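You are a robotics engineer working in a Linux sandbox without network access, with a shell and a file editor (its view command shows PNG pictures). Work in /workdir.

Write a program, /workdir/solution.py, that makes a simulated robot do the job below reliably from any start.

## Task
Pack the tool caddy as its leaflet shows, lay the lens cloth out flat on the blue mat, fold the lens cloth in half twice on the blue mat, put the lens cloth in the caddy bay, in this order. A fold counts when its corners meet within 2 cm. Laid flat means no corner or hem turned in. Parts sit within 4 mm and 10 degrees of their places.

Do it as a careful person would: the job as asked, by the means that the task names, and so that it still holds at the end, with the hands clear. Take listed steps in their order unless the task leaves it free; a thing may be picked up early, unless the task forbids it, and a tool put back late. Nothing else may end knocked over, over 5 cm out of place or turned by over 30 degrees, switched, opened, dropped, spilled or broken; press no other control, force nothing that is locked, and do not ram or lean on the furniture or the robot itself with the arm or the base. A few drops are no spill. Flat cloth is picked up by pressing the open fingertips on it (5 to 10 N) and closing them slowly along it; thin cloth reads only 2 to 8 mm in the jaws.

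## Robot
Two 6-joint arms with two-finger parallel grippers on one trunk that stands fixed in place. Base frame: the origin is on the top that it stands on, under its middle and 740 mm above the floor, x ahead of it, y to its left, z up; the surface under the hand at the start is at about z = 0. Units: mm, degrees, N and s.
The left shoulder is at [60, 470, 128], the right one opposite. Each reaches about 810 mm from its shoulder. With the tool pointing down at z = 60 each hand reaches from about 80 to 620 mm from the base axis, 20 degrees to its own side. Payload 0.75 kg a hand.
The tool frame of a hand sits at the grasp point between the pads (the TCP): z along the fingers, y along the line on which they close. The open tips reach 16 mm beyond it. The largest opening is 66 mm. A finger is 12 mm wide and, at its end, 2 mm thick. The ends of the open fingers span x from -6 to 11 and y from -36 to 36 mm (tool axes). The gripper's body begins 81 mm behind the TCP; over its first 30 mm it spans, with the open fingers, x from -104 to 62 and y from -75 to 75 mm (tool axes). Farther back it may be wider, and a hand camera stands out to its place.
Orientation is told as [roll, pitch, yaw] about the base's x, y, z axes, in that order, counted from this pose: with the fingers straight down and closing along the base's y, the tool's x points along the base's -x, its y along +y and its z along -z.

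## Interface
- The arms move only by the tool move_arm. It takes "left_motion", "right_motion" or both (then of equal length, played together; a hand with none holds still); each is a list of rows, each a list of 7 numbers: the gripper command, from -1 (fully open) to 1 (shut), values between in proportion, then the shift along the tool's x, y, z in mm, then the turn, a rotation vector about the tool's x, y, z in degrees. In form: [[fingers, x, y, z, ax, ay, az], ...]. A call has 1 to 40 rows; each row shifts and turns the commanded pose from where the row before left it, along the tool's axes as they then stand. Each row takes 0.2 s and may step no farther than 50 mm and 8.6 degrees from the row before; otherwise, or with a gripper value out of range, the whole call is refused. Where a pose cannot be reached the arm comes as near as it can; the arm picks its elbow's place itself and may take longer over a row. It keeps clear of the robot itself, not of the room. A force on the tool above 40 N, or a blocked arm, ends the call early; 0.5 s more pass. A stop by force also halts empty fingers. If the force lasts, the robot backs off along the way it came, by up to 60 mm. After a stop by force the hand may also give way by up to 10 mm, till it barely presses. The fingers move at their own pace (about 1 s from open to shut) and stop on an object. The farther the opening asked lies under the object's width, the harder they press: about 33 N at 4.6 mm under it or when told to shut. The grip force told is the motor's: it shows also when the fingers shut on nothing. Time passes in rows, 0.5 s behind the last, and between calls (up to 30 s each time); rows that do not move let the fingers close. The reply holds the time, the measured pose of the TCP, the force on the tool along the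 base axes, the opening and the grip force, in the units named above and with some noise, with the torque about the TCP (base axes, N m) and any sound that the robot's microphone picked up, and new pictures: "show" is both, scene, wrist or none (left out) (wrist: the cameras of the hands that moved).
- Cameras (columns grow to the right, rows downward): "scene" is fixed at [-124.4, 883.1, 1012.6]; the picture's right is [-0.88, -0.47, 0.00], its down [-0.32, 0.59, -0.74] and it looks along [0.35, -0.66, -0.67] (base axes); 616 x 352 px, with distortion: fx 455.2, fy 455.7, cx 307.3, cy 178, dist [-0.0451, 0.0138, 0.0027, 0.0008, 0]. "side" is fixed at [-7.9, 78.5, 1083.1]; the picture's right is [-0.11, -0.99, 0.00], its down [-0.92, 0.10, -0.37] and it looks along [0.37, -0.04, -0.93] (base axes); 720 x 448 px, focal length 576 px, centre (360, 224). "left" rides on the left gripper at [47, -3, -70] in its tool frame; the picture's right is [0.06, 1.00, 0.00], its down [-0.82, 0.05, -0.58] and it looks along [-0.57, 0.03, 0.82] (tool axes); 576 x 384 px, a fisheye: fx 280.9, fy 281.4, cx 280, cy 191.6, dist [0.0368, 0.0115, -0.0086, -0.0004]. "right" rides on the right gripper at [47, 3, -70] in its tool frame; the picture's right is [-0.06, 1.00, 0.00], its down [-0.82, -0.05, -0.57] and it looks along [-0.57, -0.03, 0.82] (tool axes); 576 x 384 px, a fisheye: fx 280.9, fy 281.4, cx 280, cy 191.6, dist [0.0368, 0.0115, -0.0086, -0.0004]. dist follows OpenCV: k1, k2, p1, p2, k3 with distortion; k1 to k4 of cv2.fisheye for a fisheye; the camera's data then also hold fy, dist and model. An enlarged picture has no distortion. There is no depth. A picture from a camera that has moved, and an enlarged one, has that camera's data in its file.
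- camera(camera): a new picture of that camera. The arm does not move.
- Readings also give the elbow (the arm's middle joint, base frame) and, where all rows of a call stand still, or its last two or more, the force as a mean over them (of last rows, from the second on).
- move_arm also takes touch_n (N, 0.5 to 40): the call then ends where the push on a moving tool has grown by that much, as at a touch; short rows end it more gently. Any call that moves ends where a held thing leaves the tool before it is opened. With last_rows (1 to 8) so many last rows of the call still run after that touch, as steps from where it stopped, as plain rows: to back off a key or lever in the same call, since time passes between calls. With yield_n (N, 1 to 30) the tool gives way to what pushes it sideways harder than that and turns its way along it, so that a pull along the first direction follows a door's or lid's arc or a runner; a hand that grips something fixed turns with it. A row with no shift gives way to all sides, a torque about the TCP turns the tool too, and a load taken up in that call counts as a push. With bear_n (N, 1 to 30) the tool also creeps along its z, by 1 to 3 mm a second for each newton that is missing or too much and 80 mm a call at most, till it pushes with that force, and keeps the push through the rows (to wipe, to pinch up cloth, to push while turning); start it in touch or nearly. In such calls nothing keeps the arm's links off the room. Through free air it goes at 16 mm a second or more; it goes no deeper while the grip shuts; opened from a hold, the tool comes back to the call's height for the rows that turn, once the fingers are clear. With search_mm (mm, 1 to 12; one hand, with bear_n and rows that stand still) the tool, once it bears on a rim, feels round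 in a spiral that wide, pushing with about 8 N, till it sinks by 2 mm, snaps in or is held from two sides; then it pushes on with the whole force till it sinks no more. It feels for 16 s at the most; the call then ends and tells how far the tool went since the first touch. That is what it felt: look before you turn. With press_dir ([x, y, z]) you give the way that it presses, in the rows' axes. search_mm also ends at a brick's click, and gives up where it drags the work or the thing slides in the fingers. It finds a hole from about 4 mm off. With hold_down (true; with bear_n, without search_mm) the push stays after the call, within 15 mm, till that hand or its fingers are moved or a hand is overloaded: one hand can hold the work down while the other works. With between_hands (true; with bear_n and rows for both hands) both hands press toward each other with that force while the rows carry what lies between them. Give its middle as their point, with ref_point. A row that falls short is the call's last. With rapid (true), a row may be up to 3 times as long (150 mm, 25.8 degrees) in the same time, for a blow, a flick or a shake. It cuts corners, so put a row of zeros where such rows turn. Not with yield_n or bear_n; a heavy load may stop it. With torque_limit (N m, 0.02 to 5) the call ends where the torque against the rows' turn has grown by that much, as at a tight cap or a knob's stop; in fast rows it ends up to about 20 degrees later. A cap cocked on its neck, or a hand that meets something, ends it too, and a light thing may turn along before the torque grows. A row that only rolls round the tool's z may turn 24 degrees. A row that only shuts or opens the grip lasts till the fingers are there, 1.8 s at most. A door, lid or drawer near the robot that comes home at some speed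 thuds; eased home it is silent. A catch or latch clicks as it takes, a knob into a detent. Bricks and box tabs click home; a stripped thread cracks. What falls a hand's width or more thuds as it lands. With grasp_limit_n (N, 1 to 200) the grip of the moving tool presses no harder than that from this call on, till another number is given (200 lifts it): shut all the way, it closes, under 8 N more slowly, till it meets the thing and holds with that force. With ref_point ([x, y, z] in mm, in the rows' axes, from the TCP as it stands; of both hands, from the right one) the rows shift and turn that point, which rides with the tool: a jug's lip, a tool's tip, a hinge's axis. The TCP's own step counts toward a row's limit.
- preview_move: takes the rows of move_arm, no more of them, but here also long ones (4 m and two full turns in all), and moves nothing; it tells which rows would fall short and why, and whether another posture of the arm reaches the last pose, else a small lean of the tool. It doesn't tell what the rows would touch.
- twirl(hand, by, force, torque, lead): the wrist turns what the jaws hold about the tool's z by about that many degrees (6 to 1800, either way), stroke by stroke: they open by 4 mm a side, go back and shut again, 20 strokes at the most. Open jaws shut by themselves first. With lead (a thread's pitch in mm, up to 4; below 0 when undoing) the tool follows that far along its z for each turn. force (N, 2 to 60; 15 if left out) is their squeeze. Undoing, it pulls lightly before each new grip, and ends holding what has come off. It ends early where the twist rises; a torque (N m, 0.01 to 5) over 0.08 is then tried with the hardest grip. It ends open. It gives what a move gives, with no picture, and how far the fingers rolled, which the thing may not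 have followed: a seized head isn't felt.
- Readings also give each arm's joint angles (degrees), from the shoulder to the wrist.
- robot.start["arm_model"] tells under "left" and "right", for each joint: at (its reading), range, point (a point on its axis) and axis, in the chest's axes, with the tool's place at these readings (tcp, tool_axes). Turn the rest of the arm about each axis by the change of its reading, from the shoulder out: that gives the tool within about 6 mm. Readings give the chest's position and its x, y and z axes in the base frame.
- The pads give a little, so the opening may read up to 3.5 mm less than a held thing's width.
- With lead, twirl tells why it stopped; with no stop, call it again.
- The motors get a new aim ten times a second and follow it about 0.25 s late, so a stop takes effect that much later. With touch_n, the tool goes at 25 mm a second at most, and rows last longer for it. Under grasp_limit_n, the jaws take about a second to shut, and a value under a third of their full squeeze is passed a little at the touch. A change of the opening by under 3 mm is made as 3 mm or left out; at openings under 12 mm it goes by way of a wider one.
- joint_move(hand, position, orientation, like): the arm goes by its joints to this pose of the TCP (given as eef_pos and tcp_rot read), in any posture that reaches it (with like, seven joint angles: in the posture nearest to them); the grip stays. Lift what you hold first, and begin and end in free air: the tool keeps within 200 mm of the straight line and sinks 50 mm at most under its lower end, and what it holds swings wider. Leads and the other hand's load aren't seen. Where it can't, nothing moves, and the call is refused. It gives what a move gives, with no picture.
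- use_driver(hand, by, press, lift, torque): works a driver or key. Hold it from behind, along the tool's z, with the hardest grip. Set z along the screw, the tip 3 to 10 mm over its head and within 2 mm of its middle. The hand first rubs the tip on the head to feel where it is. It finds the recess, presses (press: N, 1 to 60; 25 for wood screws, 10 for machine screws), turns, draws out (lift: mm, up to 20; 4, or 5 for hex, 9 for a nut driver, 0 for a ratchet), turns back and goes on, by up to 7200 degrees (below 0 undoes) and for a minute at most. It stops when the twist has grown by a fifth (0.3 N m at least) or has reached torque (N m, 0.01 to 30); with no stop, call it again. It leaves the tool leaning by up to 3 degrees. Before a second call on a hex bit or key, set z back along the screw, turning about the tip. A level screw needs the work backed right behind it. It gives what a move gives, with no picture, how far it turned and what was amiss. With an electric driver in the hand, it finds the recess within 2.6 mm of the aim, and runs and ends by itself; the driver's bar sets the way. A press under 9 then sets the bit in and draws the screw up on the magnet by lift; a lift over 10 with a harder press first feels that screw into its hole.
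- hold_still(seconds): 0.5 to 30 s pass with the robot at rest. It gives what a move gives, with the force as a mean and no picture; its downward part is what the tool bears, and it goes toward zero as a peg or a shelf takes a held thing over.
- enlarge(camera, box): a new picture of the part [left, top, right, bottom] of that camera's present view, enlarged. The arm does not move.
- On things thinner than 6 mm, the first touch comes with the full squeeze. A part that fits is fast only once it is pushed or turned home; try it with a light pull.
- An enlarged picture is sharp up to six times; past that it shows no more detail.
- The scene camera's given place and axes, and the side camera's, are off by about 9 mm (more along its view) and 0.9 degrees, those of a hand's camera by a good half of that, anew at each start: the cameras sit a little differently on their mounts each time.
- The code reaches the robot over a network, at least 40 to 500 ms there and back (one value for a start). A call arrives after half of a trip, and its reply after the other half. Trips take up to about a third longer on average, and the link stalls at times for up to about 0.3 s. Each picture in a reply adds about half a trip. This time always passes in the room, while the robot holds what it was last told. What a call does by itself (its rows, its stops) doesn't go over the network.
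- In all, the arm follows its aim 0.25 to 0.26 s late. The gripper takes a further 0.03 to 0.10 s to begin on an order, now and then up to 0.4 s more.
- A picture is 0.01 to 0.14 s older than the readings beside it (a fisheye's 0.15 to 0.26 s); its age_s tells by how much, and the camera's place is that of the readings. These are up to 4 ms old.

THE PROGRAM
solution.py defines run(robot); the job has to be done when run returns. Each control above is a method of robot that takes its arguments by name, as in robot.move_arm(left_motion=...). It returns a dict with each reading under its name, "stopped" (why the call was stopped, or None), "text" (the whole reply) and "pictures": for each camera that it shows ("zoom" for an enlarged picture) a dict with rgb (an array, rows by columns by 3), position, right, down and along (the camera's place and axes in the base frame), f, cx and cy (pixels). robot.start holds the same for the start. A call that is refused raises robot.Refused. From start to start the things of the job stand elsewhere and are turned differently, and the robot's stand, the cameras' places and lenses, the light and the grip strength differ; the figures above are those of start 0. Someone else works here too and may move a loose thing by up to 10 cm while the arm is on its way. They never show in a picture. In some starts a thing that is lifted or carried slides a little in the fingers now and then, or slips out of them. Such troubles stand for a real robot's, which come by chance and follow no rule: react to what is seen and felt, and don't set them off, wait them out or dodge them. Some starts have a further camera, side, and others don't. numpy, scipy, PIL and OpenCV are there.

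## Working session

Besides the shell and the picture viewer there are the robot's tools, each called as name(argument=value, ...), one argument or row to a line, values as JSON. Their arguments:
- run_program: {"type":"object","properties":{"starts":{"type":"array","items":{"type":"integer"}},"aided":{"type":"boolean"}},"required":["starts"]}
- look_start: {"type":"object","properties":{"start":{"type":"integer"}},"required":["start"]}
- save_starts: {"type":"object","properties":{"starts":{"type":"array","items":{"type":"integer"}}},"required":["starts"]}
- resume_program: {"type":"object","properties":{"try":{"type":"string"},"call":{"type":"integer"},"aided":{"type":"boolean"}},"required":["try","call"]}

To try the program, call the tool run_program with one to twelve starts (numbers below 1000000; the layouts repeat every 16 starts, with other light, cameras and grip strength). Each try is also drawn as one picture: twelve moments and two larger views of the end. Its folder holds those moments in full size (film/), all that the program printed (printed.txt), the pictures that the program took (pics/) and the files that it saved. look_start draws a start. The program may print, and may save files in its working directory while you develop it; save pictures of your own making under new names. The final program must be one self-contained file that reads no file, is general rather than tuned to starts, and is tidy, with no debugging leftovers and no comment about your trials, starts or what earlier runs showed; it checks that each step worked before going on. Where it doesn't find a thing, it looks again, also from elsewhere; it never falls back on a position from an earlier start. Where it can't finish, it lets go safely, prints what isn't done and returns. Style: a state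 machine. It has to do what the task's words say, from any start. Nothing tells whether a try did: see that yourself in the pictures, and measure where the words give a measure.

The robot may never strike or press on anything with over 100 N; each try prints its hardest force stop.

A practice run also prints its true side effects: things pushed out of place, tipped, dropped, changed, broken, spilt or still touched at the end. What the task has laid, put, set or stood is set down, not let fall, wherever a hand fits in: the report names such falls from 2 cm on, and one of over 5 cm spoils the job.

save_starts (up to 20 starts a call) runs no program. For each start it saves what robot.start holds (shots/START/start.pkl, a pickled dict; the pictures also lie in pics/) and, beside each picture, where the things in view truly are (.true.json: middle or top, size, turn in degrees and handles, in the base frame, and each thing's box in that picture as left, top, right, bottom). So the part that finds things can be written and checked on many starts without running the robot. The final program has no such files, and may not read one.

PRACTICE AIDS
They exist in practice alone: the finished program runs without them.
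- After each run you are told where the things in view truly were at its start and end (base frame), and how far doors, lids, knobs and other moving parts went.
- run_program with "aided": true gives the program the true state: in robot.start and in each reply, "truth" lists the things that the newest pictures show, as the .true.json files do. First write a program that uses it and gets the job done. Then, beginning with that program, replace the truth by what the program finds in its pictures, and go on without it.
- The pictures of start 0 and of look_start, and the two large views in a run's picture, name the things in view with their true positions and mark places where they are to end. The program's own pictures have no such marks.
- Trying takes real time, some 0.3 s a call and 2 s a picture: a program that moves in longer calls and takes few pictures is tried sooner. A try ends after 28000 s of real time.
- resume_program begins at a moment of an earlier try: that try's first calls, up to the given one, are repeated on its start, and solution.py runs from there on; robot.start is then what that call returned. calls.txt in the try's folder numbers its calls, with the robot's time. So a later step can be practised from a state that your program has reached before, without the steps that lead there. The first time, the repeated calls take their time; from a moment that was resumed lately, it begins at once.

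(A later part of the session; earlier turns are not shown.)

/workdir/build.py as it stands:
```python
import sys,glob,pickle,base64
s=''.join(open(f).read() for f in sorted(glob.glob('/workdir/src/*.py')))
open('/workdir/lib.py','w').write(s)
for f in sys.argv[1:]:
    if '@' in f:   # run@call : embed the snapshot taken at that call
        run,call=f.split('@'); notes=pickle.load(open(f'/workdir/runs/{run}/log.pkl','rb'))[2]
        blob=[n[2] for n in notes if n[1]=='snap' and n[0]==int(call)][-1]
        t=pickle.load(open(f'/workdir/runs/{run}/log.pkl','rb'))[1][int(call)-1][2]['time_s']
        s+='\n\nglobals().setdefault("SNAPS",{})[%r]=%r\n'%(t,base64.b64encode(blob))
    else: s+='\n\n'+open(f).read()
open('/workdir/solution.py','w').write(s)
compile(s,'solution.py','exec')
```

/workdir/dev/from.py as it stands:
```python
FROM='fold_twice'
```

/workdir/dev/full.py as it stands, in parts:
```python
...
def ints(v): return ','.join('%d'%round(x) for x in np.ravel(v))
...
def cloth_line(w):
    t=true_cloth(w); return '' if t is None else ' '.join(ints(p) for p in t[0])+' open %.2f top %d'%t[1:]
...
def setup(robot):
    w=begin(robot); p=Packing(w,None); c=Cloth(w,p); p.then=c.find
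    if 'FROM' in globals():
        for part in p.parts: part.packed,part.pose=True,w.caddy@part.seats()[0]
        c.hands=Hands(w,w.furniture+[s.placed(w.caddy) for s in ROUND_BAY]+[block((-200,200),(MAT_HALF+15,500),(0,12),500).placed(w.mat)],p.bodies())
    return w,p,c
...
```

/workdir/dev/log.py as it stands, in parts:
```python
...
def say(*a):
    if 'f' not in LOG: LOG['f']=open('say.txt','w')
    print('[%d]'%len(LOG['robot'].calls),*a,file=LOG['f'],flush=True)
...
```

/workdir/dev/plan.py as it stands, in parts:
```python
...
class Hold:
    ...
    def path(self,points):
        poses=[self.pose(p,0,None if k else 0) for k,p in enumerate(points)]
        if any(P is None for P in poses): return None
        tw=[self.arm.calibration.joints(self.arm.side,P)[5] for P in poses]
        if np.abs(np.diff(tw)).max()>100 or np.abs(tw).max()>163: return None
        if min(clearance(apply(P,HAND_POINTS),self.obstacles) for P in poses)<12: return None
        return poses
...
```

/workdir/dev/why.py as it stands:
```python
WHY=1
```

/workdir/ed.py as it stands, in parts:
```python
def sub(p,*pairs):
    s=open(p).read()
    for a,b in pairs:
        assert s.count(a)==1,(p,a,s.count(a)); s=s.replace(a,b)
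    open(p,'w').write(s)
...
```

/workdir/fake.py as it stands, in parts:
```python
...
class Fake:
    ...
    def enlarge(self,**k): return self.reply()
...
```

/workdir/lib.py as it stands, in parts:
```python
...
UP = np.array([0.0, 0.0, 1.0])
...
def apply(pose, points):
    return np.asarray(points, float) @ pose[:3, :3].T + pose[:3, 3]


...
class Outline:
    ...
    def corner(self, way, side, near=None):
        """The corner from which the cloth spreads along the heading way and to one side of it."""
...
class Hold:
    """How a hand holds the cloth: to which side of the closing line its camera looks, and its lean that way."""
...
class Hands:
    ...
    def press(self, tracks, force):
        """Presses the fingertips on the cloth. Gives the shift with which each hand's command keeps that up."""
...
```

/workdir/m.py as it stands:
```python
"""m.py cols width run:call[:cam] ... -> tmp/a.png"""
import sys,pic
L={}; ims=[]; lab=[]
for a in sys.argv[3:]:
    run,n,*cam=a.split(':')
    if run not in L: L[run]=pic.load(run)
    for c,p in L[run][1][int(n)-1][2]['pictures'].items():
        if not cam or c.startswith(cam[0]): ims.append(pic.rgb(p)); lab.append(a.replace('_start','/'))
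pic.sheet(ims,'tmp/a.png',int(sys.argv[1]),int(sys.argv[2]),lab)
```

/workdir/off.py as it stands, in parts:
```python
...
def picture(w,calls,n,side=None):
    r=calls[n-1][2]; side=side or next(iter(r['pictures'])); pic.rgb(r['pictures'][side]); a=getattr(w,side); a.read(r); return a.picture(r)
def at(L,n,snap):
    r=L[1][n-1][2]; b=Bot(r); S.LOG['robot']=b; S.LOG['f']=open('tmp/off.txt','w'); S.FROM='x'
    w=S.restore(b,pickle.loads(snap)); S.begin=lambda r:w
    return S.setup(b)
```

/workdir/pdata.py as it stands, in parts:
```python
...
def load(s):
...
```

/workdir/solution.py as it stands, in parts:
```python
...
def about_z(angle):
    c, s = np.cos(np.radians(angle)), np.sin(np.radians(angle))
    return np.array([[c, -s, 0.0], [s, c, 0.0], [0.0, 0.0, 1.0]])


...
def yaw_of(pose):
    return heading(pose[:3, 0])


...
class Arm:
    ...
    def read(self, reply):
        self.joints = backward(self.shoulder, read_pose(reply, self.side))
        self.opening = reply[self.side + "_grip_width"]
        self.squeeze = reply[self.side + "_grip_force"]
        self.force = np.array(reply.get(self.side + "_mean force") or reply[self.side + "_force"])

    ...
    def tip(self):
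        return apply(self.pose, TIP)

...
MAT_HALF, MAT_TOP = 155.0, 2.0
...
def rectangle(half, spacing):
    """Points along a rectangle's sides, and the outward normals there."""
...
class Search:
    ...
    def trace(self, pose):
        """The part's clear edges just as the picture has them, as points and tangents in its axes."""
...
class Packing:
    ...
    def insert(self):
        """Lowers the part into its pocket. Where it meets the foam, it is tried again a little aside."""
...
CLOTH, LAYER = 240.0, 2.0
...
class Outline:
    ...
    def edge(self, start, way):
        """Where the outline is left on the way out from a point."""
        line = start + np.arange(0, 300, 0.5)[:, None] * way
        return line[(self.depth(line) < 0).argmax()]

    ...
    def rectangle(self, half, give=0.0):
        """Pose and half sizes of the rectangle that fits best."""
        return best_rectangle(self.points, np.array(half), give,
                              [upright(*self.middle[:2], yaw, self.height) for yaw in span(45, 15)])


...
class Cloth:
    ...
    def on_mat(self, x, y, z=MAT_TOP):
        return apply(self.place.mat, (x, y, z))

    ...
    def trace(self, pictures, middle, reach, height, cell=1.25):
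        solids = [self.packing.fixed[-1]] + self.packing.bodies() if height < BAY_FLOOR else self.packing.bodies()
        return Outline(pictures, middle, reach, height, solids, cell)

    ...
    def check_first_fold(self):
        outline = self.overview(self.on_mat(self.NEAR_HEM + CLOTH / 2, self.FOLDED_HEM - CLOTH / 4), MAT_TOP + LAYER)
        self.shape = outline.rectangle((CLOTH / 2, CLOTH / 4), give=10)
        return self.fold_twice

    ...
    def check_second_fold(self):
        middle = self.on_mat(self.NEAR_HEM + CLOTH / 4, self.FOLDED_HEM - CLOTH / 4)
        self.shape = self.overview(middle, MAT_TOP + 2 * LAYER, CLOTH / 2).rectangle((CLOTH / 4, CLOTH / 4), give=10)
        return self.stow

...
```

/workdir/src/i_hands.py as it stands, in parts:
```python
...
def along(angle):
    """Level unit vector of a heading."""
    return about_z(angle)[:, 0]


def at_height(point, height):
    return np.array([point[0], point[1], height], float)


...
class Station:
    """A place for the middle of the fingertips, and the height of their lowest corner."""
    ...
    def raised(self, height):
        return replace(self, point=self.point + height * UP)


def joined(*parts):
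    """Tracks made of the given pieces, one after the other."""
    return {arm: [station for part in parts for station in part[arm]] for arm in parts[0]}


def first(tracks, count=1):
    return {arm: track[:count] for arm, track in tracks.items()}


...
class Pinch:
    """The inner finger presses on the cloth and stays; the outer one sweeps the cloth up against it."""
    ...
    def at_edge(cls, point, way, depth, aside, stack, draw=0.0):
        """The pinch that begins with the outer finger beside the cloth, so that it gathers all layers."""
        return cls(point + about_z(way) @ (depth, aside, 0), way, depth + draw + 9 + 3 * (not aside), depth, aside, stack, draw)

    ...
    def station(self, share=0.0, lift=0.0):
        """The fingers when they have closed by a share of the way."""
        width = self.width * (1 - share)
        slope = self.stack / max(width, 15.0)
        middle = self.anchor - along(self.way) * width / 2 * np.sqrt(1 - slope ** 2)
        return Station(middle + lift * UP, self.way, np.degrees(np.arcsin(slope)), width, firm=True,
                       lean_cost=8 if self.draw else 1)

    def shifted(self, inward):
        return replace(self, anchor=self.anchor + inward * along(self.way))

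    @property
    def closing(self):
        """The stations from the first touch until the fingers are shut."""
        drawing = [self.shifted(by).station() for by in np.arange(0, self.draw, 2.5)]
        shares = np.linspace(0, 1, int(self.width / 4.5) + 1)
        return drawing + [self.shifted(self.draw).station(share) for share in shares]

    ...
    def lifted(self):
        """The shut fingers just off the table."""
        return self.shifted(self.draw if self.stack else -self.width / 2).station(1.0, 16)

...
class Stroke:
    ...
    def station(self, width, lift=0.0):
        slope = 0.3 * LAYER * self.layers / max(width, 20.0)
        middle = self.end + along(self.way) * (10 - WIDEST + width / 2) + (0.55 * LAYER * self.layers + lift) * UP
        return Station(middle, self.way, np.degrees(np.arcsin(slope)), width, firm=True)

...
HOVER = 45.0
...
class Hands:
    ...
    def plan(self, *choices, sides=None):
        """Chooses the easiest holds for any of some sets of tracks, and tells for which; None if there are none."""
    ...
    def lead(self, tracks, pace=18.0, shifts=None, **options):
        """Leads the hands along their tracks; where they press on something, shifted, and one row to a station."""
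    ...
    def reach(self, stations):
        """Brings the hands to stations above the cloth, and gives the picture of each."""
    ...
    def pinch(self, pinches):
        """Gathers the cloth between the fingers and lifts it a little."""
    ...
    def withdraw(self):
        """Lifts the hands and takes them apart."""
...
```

View /workdir/tmp/a.png

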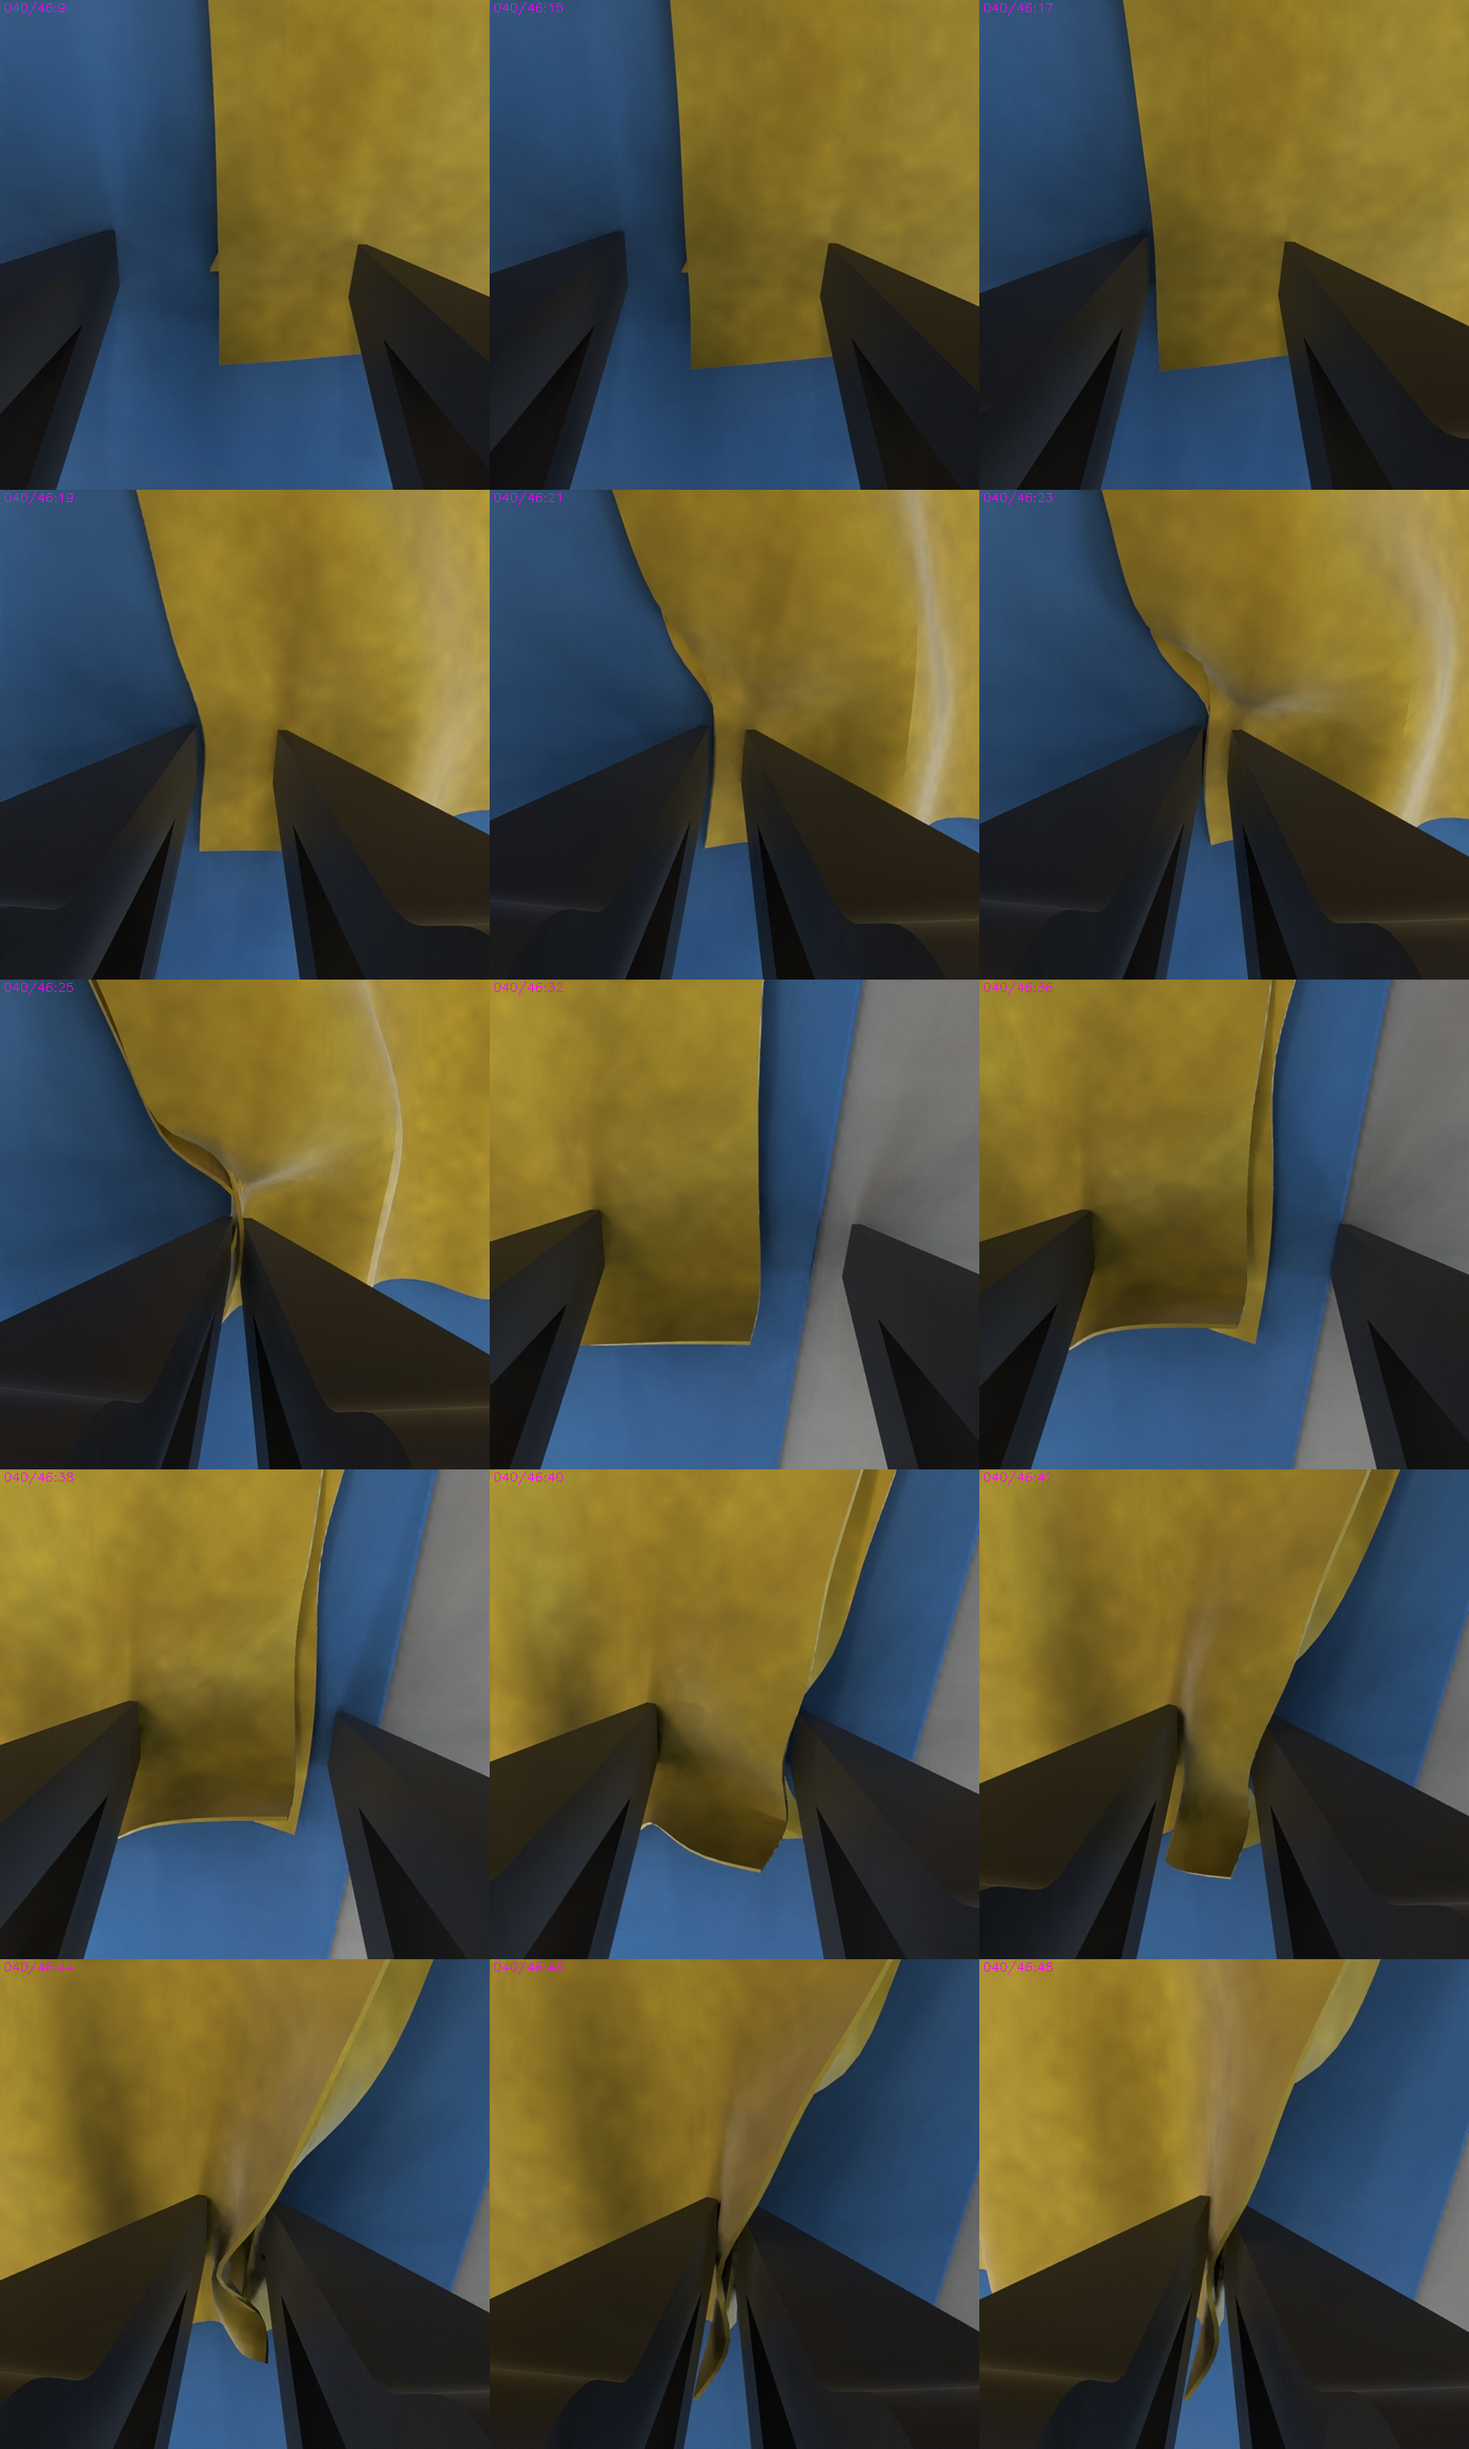

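```bash
cd /workdir
python3 - <<'EOF'
import ed
ed.sub('src/i_hands.py',
("""        return cls(point + about_z(way) @ (depth, aside, 0), way, depth + draw + 9 + 3 * (not aside), depth, aside, stack, draw)""",
"""        return cls(point + about_z(way) @ (depth, aside, 0), way, depth + 9 + 3 * (not aside and not draw), depth, aside, stack, draw)"""),
("""        return replace(self, anchor=self.anchor + inward * along(self.way))
""","""        return replace(self, anchor=self.anchor + inward * along(self.way))

    def opened(self, by):
        \"\"\"The pinch when the inner finger has moved that far away from the outer one.\"\"\"
        return replace(self.shifted(by), width=self.width + by)
"""),
("""        drawing = [self.shifted(by).station() for by in np.arange(0, self.draw, 2.5)]
        shares = np.linspace(0, 1, int(self.width / 4.5) + 1)
        return drawing + [self.shifted(self.draw).station(share) for share in shares]""",
"""        drawing = [self.opened(min(by, self.draw)).station() for by in np.arange(0, self.draw + 8 * bool(self.draw), 4.0)]
        shares = np.linspace(0, 1, int((self.width + self.draw) / 4.5) + 1)
        return drawing + [self.opened(self.draw).station(share) for share in shares]"""))
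EOF
cat > dev/e6.py <<'EOF'
def zoom(w,arm,tag,box=(170,70,390,250)):
    r=w.robot.enlarge(camera=arm.side,box=list(box))
    say('   ',tag,'tip',arm.tip.round(1),'o%.1f'%arm.opening,'F',ints(arm.force),'|',cloth_line(w))
def side(w):
    w.robot.enlarge(camera='scene',box=[190,110,390,260]); say('    scene',cloth_line(w))
def trial(robot):
    w,p,c=setup(robot); c.check_first_fold(); o=c.outline; h=c.hands
    S,half=c.shape; mid=S[:3,3]; a=yaw_of(S); L,R=w.left,w.right
    hem=at_height(o.edge(mid,along(a+90)),MAT_TOP); spine=at_height(o.edge(mid,along(a-90)),MAT_TOP+1)
    pl=Pinch.at_edge(hem,a-90,18,0,1.2,14)
    pr=Pinch(spine+13*along(a+90)+17*along(a),a,34.,41.)
    ends={L:pl.lifted.point,R:pr.lifted.point}
    def st(arm,x,z): return Station(np.array([x,ends[arm][1],z]),pl.way if arm is L else pr.way)
    X=mid[0]
    up={arm:[st(arm,X,z) for z in (60,122)] for arm in ends}
    back={arm:[st(arm,X-140,124)] for arm in ends}
    down={arm:[st(arm,X-140+dx,z) for dx,z in ((25,100),(60,78),(95,48),(120,24),(135,14))] for arm in ends}
    tr=joined({L:[pl.station(),pl.opened(14).station(),pl.lifted],R:[pr.station(lift=HOVER),pr.station(lift=HOVER),pr.station()]},up,back,down)
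    if h.plan(tr) is None: return say('no plan')
    h.reach({L:pl.station(lift=HOVER),R:pr.station(lift=HOVER)})
    h.pinch({L:pl}); zoom(w,L,'left')
    h.pinch({R:pr}); zoom(w,R,'right')
    h.lead(first(up),16,look=True); side(w)
    h.lead({k:v[1:] for k,v in up.items()},16,look=True); side(w)
    h.lead(back,16,look=True); side(w)
    h.lead(first(down,3),14,look=True); side(w)
    h.lead({k:v[3:] for k,v in down.items()},14,look=True); side(w)
    h.lead({k:[replace(v[-1],opening=20),replace(v[-1],opening=20).raised(40)] for k,v in down.items()},10,look=True)
    h.withdraw()
    c.check_second_fold(); side(w)
EOF
python3 build.py dev/log.py dev/why.py dev/full.py dev/from.py dev/e6.py 037_start46@299
cat > tmp/t.py <<'EOF'
import sys; sys.path.insert(0,'.')
import off,pic,numpy as np
from off import *
L=pic.load('040_start46')
import pickle,base64
import solution as S
snap=base64.b64decode(list(S.SNAPS.values())[0])
w,p,c=off.at(L,2,snap)
pics=[off.picture(w,L[1],2)]
c.outline=c.trace(pics,c.on_mat(-24,-97),230,MAT_TOP+LAYER); c.shape=c.outline.rectangle((120,60),give=10)
S.setup=lambda r:(w,p,c); c.check_first_fold=lambda:None
try: S.trial(None)
except off.Stop as e: print('stop',e)
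print(open('tmp/off.txt').read())
EOF
python3 tmp/t.py
```

```text
stop move_arm
[0]   plan 0 [('l', 1, -32), ('r', -1, -20)]
```

resume_program(
  try="037_start46",
  call=299,
  aided=true,
)

```text
start 46: the program ran to its end; ended at 1055 s after 35 calls; force stops 0; side effects: none; picture: runs/041_start46/film.png
truly, at the start (base frame, mm): solder pump middle [496.0, -362.0, 11.0], turned -86.0 degrees; tip pack middle [363.0, -299.0, 17.0], turned 78.0 degrees; pocket multimeter middle [131.0, -189.0, 15.0], turned -59.0 degrees; meter battery middle [634.0, -433.0, 24.0], turned -83.0 degrees; meter battery middle [579.0, -488.0, 24.0], turned -126.0 degrees; flux bottle middle [416.0, -305.0, 39.0], turned 49.0 degrees; solder spool middle [164.0, -296.0, 15.0], turned -92.0 degrees; tip cleaner middle [393.0, -405.0, 14.0], turned -141.0 degrees; wire spool middle [554.0, -356.0, 17.0], turned -2.0 degrees; wire spool middle [642.0, -568.0, 17.0], turned 12.0 degrees; lens cloth middle [301.0, -527.0, 11.0], its own corners [[187.0, -462.0, 1.0], [182.0, -575.0, 1.0], [423.0, -572.0, 1.0], [420.0, -494.0, 1.0]], 42% lying open; blue mat top [370.0, 140.0, 2.0], turned -90.0 degrees; caddy bay top [482.0, -140.0, 7.0], turned -90.0 degrees; brown mailer right back ear middle [402.0, 501.0, 2.0], turned to 0.0 degrees (shut 90.0, open 0.0); brown mailer right wall top middle [320.0, 460.0, 2.0], turned to 0.0 degrees (shut 90.0, open 0.0); brown mailer right outer wall middle [320.0, 492.0, 2.0], turned to -0.0 degrees (shut 90.0, open 0.0)
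truly, at the end (base frame, mm): solder pump middle [239.0, -118.0, 23.0], turned -90.0 degrees; tip pack middle [239.0, -218.0, 29.0], turned 90.0 degrees; pocket multimeter middle [295.0, -88.0, 27.0], turned -90.0 degrees; meter battery middle [293.0, -182.0, 36.0], turned 90.0 degrees; meter battery middle [294.0, -151.0, 36.0], turned -90.0 degrees; flux bottle middle [295.0, -218.0, 51.0], turned 78.0 degrees; solder spool middle [362.0, -66.0, 27.0], turned -103.0 degrees; tip cleaner middle [362.0, -120.0, 26.0], turned -112.0 degrees; wire spool middle [362.0, -169.0, 29.0], turned 67.0 degrees; wire spool middle [363.0, -216.0, 29.0], turned 78.0 degrees; lens cloth middle [285.0, 44.0, 13.0], its own corners [[253.0, 56.0, 3.0], [279.0, 43.0, 3.0], [272.0, 124.0, 3.0], [228.0, 110.0, 12.0]], 31% lying open; blue mat top [370.0, 140.0, 2.0], turned -90.0 degrees; caddy bay top [482.0, -140.0, 7.0], turned -90.0 degrees; tool caddy middle [392.0, -140.0, 14.0], turned -90.0 degrees; relay box middle [270.0, 345.0, 11.0], turned -90.0 degrees; diode box middle [380.0, 345.0, 11.0], turned -86.0 degrees
truly, parts that move: brown mailer right back ear turns from 90 (shut) to 0 (open) degrees: 0 at the start, 0 to 0 on the way, 0 at the end; brown mailer right wall top turns from 90 (shut) to 0 (open) degrees: 0 at the start, 0 to 0 on the way, 0 at the end; brown mailer right outer wall turns from 90 (shut) to 0 (open) degrees: -0 at the start, -0 to -0 on the way, -0 at the end
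```

```bash
cd /workdir; grep -v why runs/041_start46/say.txt | cut -c1-200
```

```text
[2]   overview area 0.536 in view 1.00 | true 232,127,4 470,120,3 468,133,12 228,122,15 open 0.53 top 17
[2]   plan 0 [('l', 1, -32), ('r', -1, -16)]
[5]     lead l 351,135,51 o26.8 F-4,3,-1 r 352,17,49 o33.5 F-1,-1,0 | 232,127,4 470,120,3 468,133,12 228,122,15 open 0.53 top 17
[8]     press l F-6,6,11 off [ 0.9 -0.9  1.9] tilt [ 0.2 -0.3]
[10]     lead l 353,106,19 o2.2 F2,-2,0 | 232,127,4 470,120,3 458,136,13 238,126,16 open 0.49 top 25
[10]     pinch l at 353,121,2 G18 o2.2
[11]     left tip [352.6 106.4  19.5] o2.2 F 2,-2,0 | 232,127,4 470,120,3 458,136,13 238,126,16 open 0.49 top 25
[14]     press r F-5,-8,7 off [1.5 3.7 1.5] tilt [-0.4  0.8]
[16]     lead r 351,19,20 o1.8 F-2,-1,-2 | 232,119,4 467,113,4 456,126,14 239,114,15 open 0.45 top 33
[16]     pinch r at 370,17,3 G41 o1.8
[17]     right tip [350.7  18.6  20.1] o1.8 F -2,-1,-2 | 232,119,4 467,113,4 456,126,14 239,114,15 open 0.45 top 33
[18]     lead l 354,107,63 o2.2 F2,-2,0 r 352,19,59 o1.8 F4,5,1 | 243,115,4 458,105,3 454,109,14 254,117,13 open 0.40 top 72
[19]     scene 243,115,4 458,105,3 454,109,14 254,117,13 open 0.40 top 72
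[20]     lead l 353,106,125 o2.2 F0,-1,-1 r 352,17,124 o1.8 F2,4,1 | 290,78,3 409,65,3 417,114,43 309,121,29 open 0.21 top 136
[21]     scene 290,78,3 409,65,3 417,114,44 312,122,28 open 0.21 top 136
[22]     lead l 214,106,127 o2.2 F-1,-2,-1 r 212,16,127 o1.8 F-1,-1,-2 | 260,61,3 281,38,3 264,118,41 177,120,30 open 0.16 top 138
[23]     scene 260,61,3 281,38,3 264,119,41 177,121,30 open 0.16 top 138
[24]     lead l 307,106,50 o2.2 F-3,2,-2 r 308,19,50 o1.8 F2,4,0 | 260,57,3 283,41,3 276,121,3 204,112,11 open 0.29 top 63
[25]     scene 260,57,3 283,41,3 276,121,3 204,112,11 open 0.29 top 63
[26]     lead l 346,107,15 o2.2 F-2,0,-1 r 347,19,15 o1.8 F2,6,0 | 257,55,3 283,41,3 277,122,3 232,110,11 open 0.29 top 44
[27]     scene 257,55,3 283,41,3 277,122,3 232,110,11 open 0.29 top 44
[28]     lead l 348,107,55 o20.2 F-1,1,-2 r 348,16,54 o19.8 F3,3,0 | 257,55,3 283,41,3 277,122,3 233,109,12 open 0.31 top 33
[34]   overview area 0.348 in view 0.76 | true 257,54,3 283,41,3 276,122,3 232,108,12 open 0.31 top 33
[35]     scene 257,54,3 283,41,3 276,122,3 232,108,12 open 0.31 top 33
```

```bash
cd /workdir; python3 m.py 3 1500 041_start46:11 041_start46:17 041_start46:19 041_start46:21 041_start46:23 041_start46:27
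```

```text
(no output)
```

View /workdir/tmp/a.png

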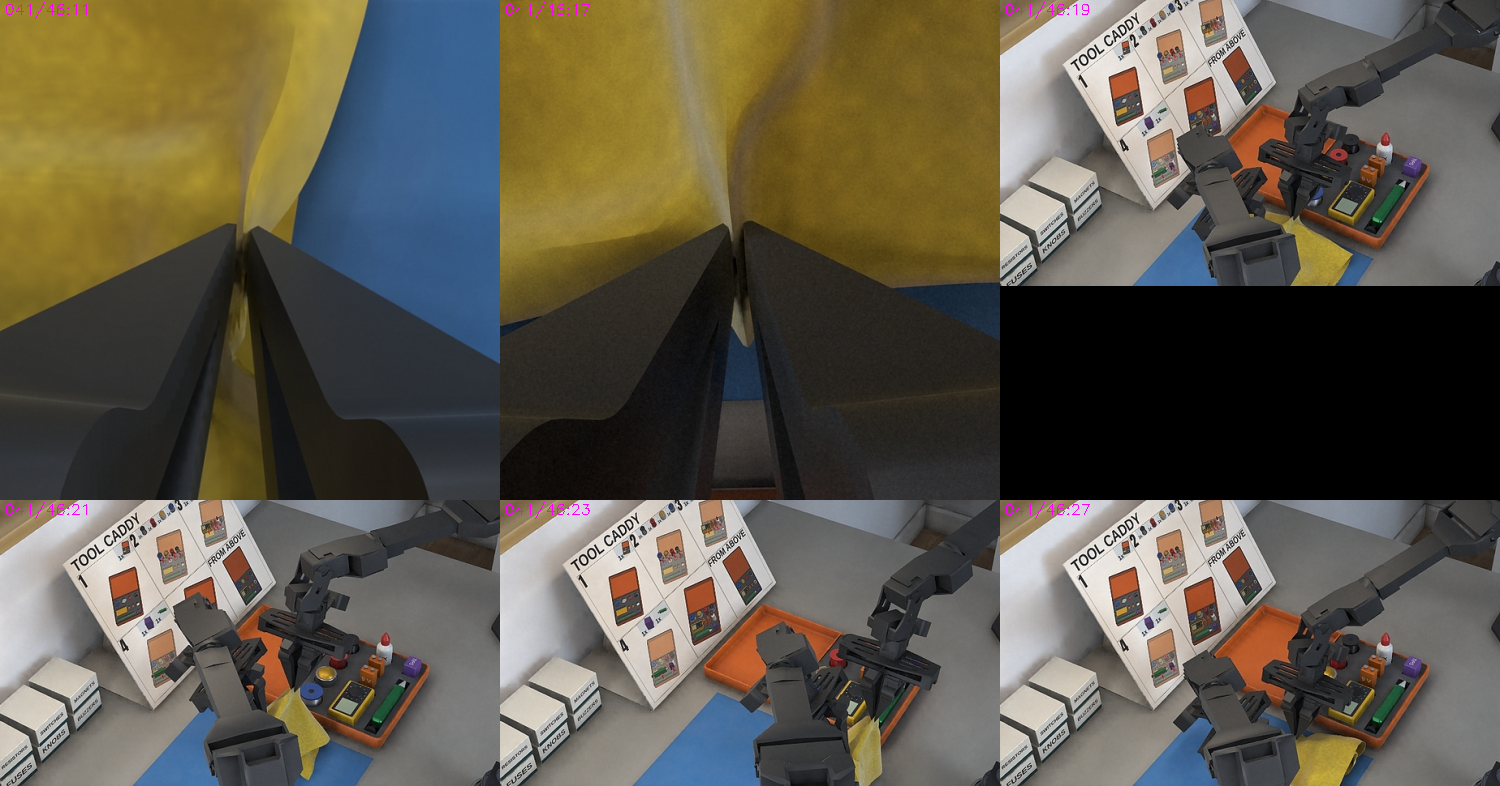

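```bash
cd /workdir; cat > dev/e7.py <<'EOF'
def tips(arm):
    P=arm.pose; return [min(apply(P,np.array([(x,s*arm.opening/2+s*0.8,15.0) for x in (-1,8.9)]))[:,2]).round(2) for s in (-1,1)]
def zoom(w,arm,tag,box=(200,90,360,230)):
    r=w.robot.enlarge(camera=arm.side,box=list(box))
    say('   ',tag,'tip',arm.tip.round(1),tips(arm),'o%.1f'%arm.opening,'F',ints(arm.force),'|',cloth_line(w))
def probe(w,h,arm,p,way):
    st=Station(np.array([*p,MAT_TOP]),way,firm=True)
    h.holds={arm:Hold(arm,1,0)}; h.reach({arm:st.raised(20)})
    for d in (2,5,9):
        h.lead({arm:[st]},shifts={arm:-d*UP}); say('  probe',p,d,arm.tip.round(2),tips(arm),ints(arm.force))
    h.lead({arm:[st.raised(25)]},10)
def test(w,c,pinch,arm,side):
    h=c.hands; h.holds={arm:Hold(arm,side,0)}
    h.reach({arm:pinch.station(lift=30)})
    say('anchor',pinch.anchor.round(1),'stack',pinch.stack)
    shifts=h.press({arm:[pinch.station()]},9.0); say('  pressed',tips(arm))
    cl=pinch.closing; k=int(len(cl)*0.65)
    h.lead({arm:cl[:k]},shifts=shifts); zoom(w,arm,'mid')
    h.lead({arm:cl[k:]},shifts=shifts); say('  shut',arm.tip.round(1),tips(arm))
    h.lead({arm:[pinch.lifted.raised(6)]},8); zoom(w,arm,'lifted')
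    h.lead({arm:[pinch.station(1.0,6),pinch.station(1.0,5),pinch.station(0.0,5),pinch.station(0.0,30)]},12)
def trial(robot):
    w,p,c=setup(robot); c.check_first_fold(); o=c.outline; h=c.hands; L=w.left
    way=yaw_of(c.shape[0])+180
    probe(w,h,L,(380,160),-90); probe(w,h,L,(380,95),-90)
    far,near=o.corner(way,1).point,o.corner(way+180,-1).point
    test(w,c,Pinch.at_edge(at_height(far,MAT_TOP),way,26,24,2.7),L,-1)
    test(w,c,Pinch.at_edge(at_height(near,MAT_TOP),way+180,26,-18,2.7),L,1)
    for x,s in ((385,2.0),(315,3.0)):
        test(w,c,Pinch.at_edge(at_height(o.edge(np.array([x,80,3.]),along(90)),MAT_TOP),-90,36,0,s),L,1)
EOF
python3 build.py dev/log.py dev/why.py dev/full.py dev/from.py dev/e7.py 037_start46@299
```

```text
(no output)
```

resume_program(
  try="037_start46",
  call=299,
  aided=true,
)

```text
start 46: the program ran to its end; ended at 1082 s after 58 calls; force stops 1, the hardest at 42 N; side effects: none; picture: runs/042_start46/film.png
truly, at the start (base frame, mm): solder pump middle [496.0, -362.0, 11.0], turned -86.0 degrees; tip pack middle [363.0, -299.0, 17.0], turned 78.0 degrees; pocket multimeter middle [131.0, -189.0, 15.0], turned -59.0 degrees; meter battery middle [634.0, -433.0, 24.0], turned -83.0 degrees; meter battery middle [579.0, -488.0, 24.0], turned -126.0 degrees; flux bottle middle [416.0, -305.0, 39.0], turned 49.0 degrees; solder spool middle [164.0, -296.0, 15.0], turned -92.0 degrees; tip cleaner middle [393.0, -405.0, 14.0], turned -141.0 degrees; wire spool middle [554.0, -356.0, 17.0], turned -2.0 degrees; wire spool middle [642.0, -568.0, 17.0], turned 12.0 degrees; lens cloth middle [301.0, -527.0, 11.0], its own corners [[187.0, -462.0, 1.0], [182.0, -575.0, 1.0], [423.0, -572.0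, 1.0], [420.0, -494.0, 1.0]], 42% lying open; blue mat top [370.0, 140.0, 2.0], turned -90.0 degrees; caddy bay top [482.0, -140.0, 7.0], turned -90.0 degrees; brown mailer right back ear middle [402.0, 501.0, 2.0], turned to 0.0 degrees (shut 90.0, open 0.0); brown mailer right wall top middle [320.0, 460.0, 2.0], turned to 0.0 degrees (shut 90.0, open 0.0); brown mailer right outer wall middle [320.0, 492.0, 2.0], turned to -0.0 degrees (shut 90.0, open 0.0)
truly, at the end (base frame, mm): solder pump middle [239.0, -118.0, 23.0], turned -90.0 degrees; tip pack middle [239.0, -218.0, 29.0], turned 90.0 degrees; pocket multimeter middle [295.0, -88.0, 27.0], turned -90.0 degrees; meter battery middle [293.0, -182.0, 36.0], turned 90.0 degrees; meter battery middle [294.0, -151.0, 36.0], turned -90.0 degrees; flux bottle middle [295.0, -218.0, 51.0], turned 78.0 degrees; solder spool middle [362.0, -66.0, 27.0], turned -103.0 degrees; tip cleaner middle [362.0, -120.0, 26.0], turned -112.0 degrees; wire spool middle [362.0, -169.0, 29.0], turned 67.0 degrees; wire spool middle [363.0, -216.0, 29.0], turned 78.0 degrees; lens cloth middle [337.0, 82.0, 7.0], its own corners [[244.0, 135.0, 3.0], [451.0, 126.0, 5.0], [419.0, 172.0, 13.0], [223.0, 129.0, 3.0]], 52% lying open; blue mat top [370.0, 140.0, 2.0], turned -90.0 degrees; caddy bay top [482.0, -140.0, 7.0], turned -90.0 degrees; relay box middle [270.0, 345.0, 11.0], turned -90.0 degrees; diode box middle [380.0, 345.0, 11.0], turned -86.0 degrees; tool caddy middle [392.0, -140.0, 14.0], turned -90.0 degrees
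truly, parts that move: brown mailer right back ear turns from 90 (shut) to 0 (open) degrees: 0 at the start, 0 to 0 on the way, 0 at the end; brown mailer right wall top turns from 90 (shut) to 0 (open) degrees: 0 at the start, 0 to 0 on the way, 0 at the end; brown mailer right outer wall turns from 90 (shut) to 0 (open) degrees: -0 at the start, -0 to -0 on the way, -0 at the end
```

```bash
cd /workdir; grep -v why runs/042_start46/say.txt | sed 's/np.float64//g' | cut -c1-200; python3 m.py 4 1600 $(grep -E "mid|lifted" runs/042_start46/say.txt | sed 's/^\[\([0-9]*\)\].*/042_start46:\1/')
```

```text
[2]   overview area 0.536 in view 1.00 | true 232,127,4 470,120,3 468,133,12 228,122,15 open 0.53 top 17
[4]     lead l 381,160,22 o0.0 F3,-2,0 | 232,127,4 470,120,3 468,133,12 228,122,15 open 0.53 top 17
[5]   probe (380, 160) 2 [380.46 159.58   2.83] [(2.8), (2.79)] 0,1,8
[6]   probe (380, 160) 5 [380.46 159.58   2.83] [(2.8), (2.79)] -2,3,14
[7]   probe (380, 160) 9 [380.46 159.59   2.83] [(2.8), (2.79)] -4,5,22
[9]     lead l 381,95,21 o0.0 F2,-2,0 | 232,127,4 470,120,3 468,133,12 228,122,15 open 0.53 top 17
[10]   probe (380, 95) 2 [380.64  94.18   4.47] [(4.45), (4.43)] 0,1,12
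[11]   probe (380, 95) 5 [380.86  93.84   4.48] [(4.45), (4.43)] -3,4,16
[12]   probe (380, 95) 9 [381.57  93.08   4.19] [(4.15), (4.14)] -3,3,20
[15]     lead l 459,110,33 o35.0 F-4,4,-1 | 232,127,4 470,120,3 468,133,12 228,122,15 open 0.53 top 17
[15] anchor [441.7 110.7   2. ] stack 2.7
[18]     press l F-10,10,9 off [ 0.7 -0.6  1.1] tilt [0.5 0.3]
[18]   pressed [(3.23), (5.67)]
[20]     mid tip [457.3 110.    4.7] [(3.42), (5.75)] o13.4 F -1,3,6 | 232,127,4 463,120,3 468,130,15 232,127,14 open 0.52 top 15
[21]   shut [444.3 104.2   8.5] [(8.12), (8.69)]
[23]     lifted tip [441.6 110.5  22.7] [(22.32), (22.95)] o1.9 F -1,2,-2 | 232,127,4 442,122,22 437,136,41 232,127,14 open 0.50 top 41
[26]     lead l 237,106,35 o34.9 F1,-1,-1 | 232,127,3 456,123,4 462,140,11 232,127,14 open 0.53 top 17
[26] anchor [253.8 107.7   2. ] stack 2.7
[29]     press l F-5,9,10 off [ 0.5 -3.  -0.9] tilt [0.1 0.4]
[29]   pressed [(3.92), (1.02)]
[31]     mid tip [228.4 103.6   2.8] [(4.22), (1.29)] o18.1 F -19,7,11 | 232,127,2 456,124,5 452,154,10 218,119,14 open 0.53 top 20
[32]   call move_arm stopped: stopped in row 4 (left hand): the force on the tool passed its limit at 42 N (the readings
[32]   shut [225.6 103.7   2.9] [(3.9), (1.89)]
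[35]     lifted tip [253.9 107.9  21.8] [(22.1), (21.49)] o1.8 F -1,1,-1 | 248,135,5 456,124,5 434,167,10 244,116,15 open 0.51 top 32
[38]     lead l 387,125,32 o48.2 F2,-2,0 | 249,134,3 456,124,5 434,167,10 234,120,3 open 0.52 top 27
[38] anchor [385.  101.5   2. ] stack 2.0
[41]     press l F-7,5,9 off [ 2.2 -3.2  2.1] tilt [ 0.2 -0.4]
[41]   pressed [(6.19), (3.95)]
[43]     mid tip [389.9 107.9   5.4] [(6.54), (4.05)] o19.3 F 4,-4,2 | 249,134,3 457,123,5 429,156,17 234,120,3 open 0.49 top 25
[44]   shut [391.9 104.7   4.4] [(4.54), (4.11)]
[46]     lifted tip [385.  102.2  23. ] [(23.26), (22.83)] o1.7 F -2,3,-1 | 249,135,3 457,122,6 412,153,19 234,121,3 open 0.48 top 33
[48]     lead l 317,122,33 o47.9 F1,-2,-1 | 249,135,3 457,122,4 436,169,11 233,121,3 open 0.53 top 24
[48] anchor [315.  99.   2.] stack 3.0
[51]     press l F-6,8,12 off [ 1.3 -1.4  2.1] tilt [ 0.4 -0.4]
[51]   pressed [(7.34), (3.86)]
[52]   call move_arm stopped: stopped in row 9 (left hand): the held thing left the tool; the commanded pose is now the 
[53]     mid tip [318.4 107.9   5.8] [(7.6), (3.99)] o20.0 F 3,-1,4 | 249,134,3 457,122,5 429,168,12 233,125,3 open 0.50 top 23
[54]   shut [319.8  96.8   8.3] [(8.82), (7.68)]
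[57]     lifted tip [315.6 100.1  24.3] [(24.82), (23.83)] o3.4 F -1,0,-1 | 249,134,3 455,124,5 421,169,11 235,129,3 open 0.48 top 34
```

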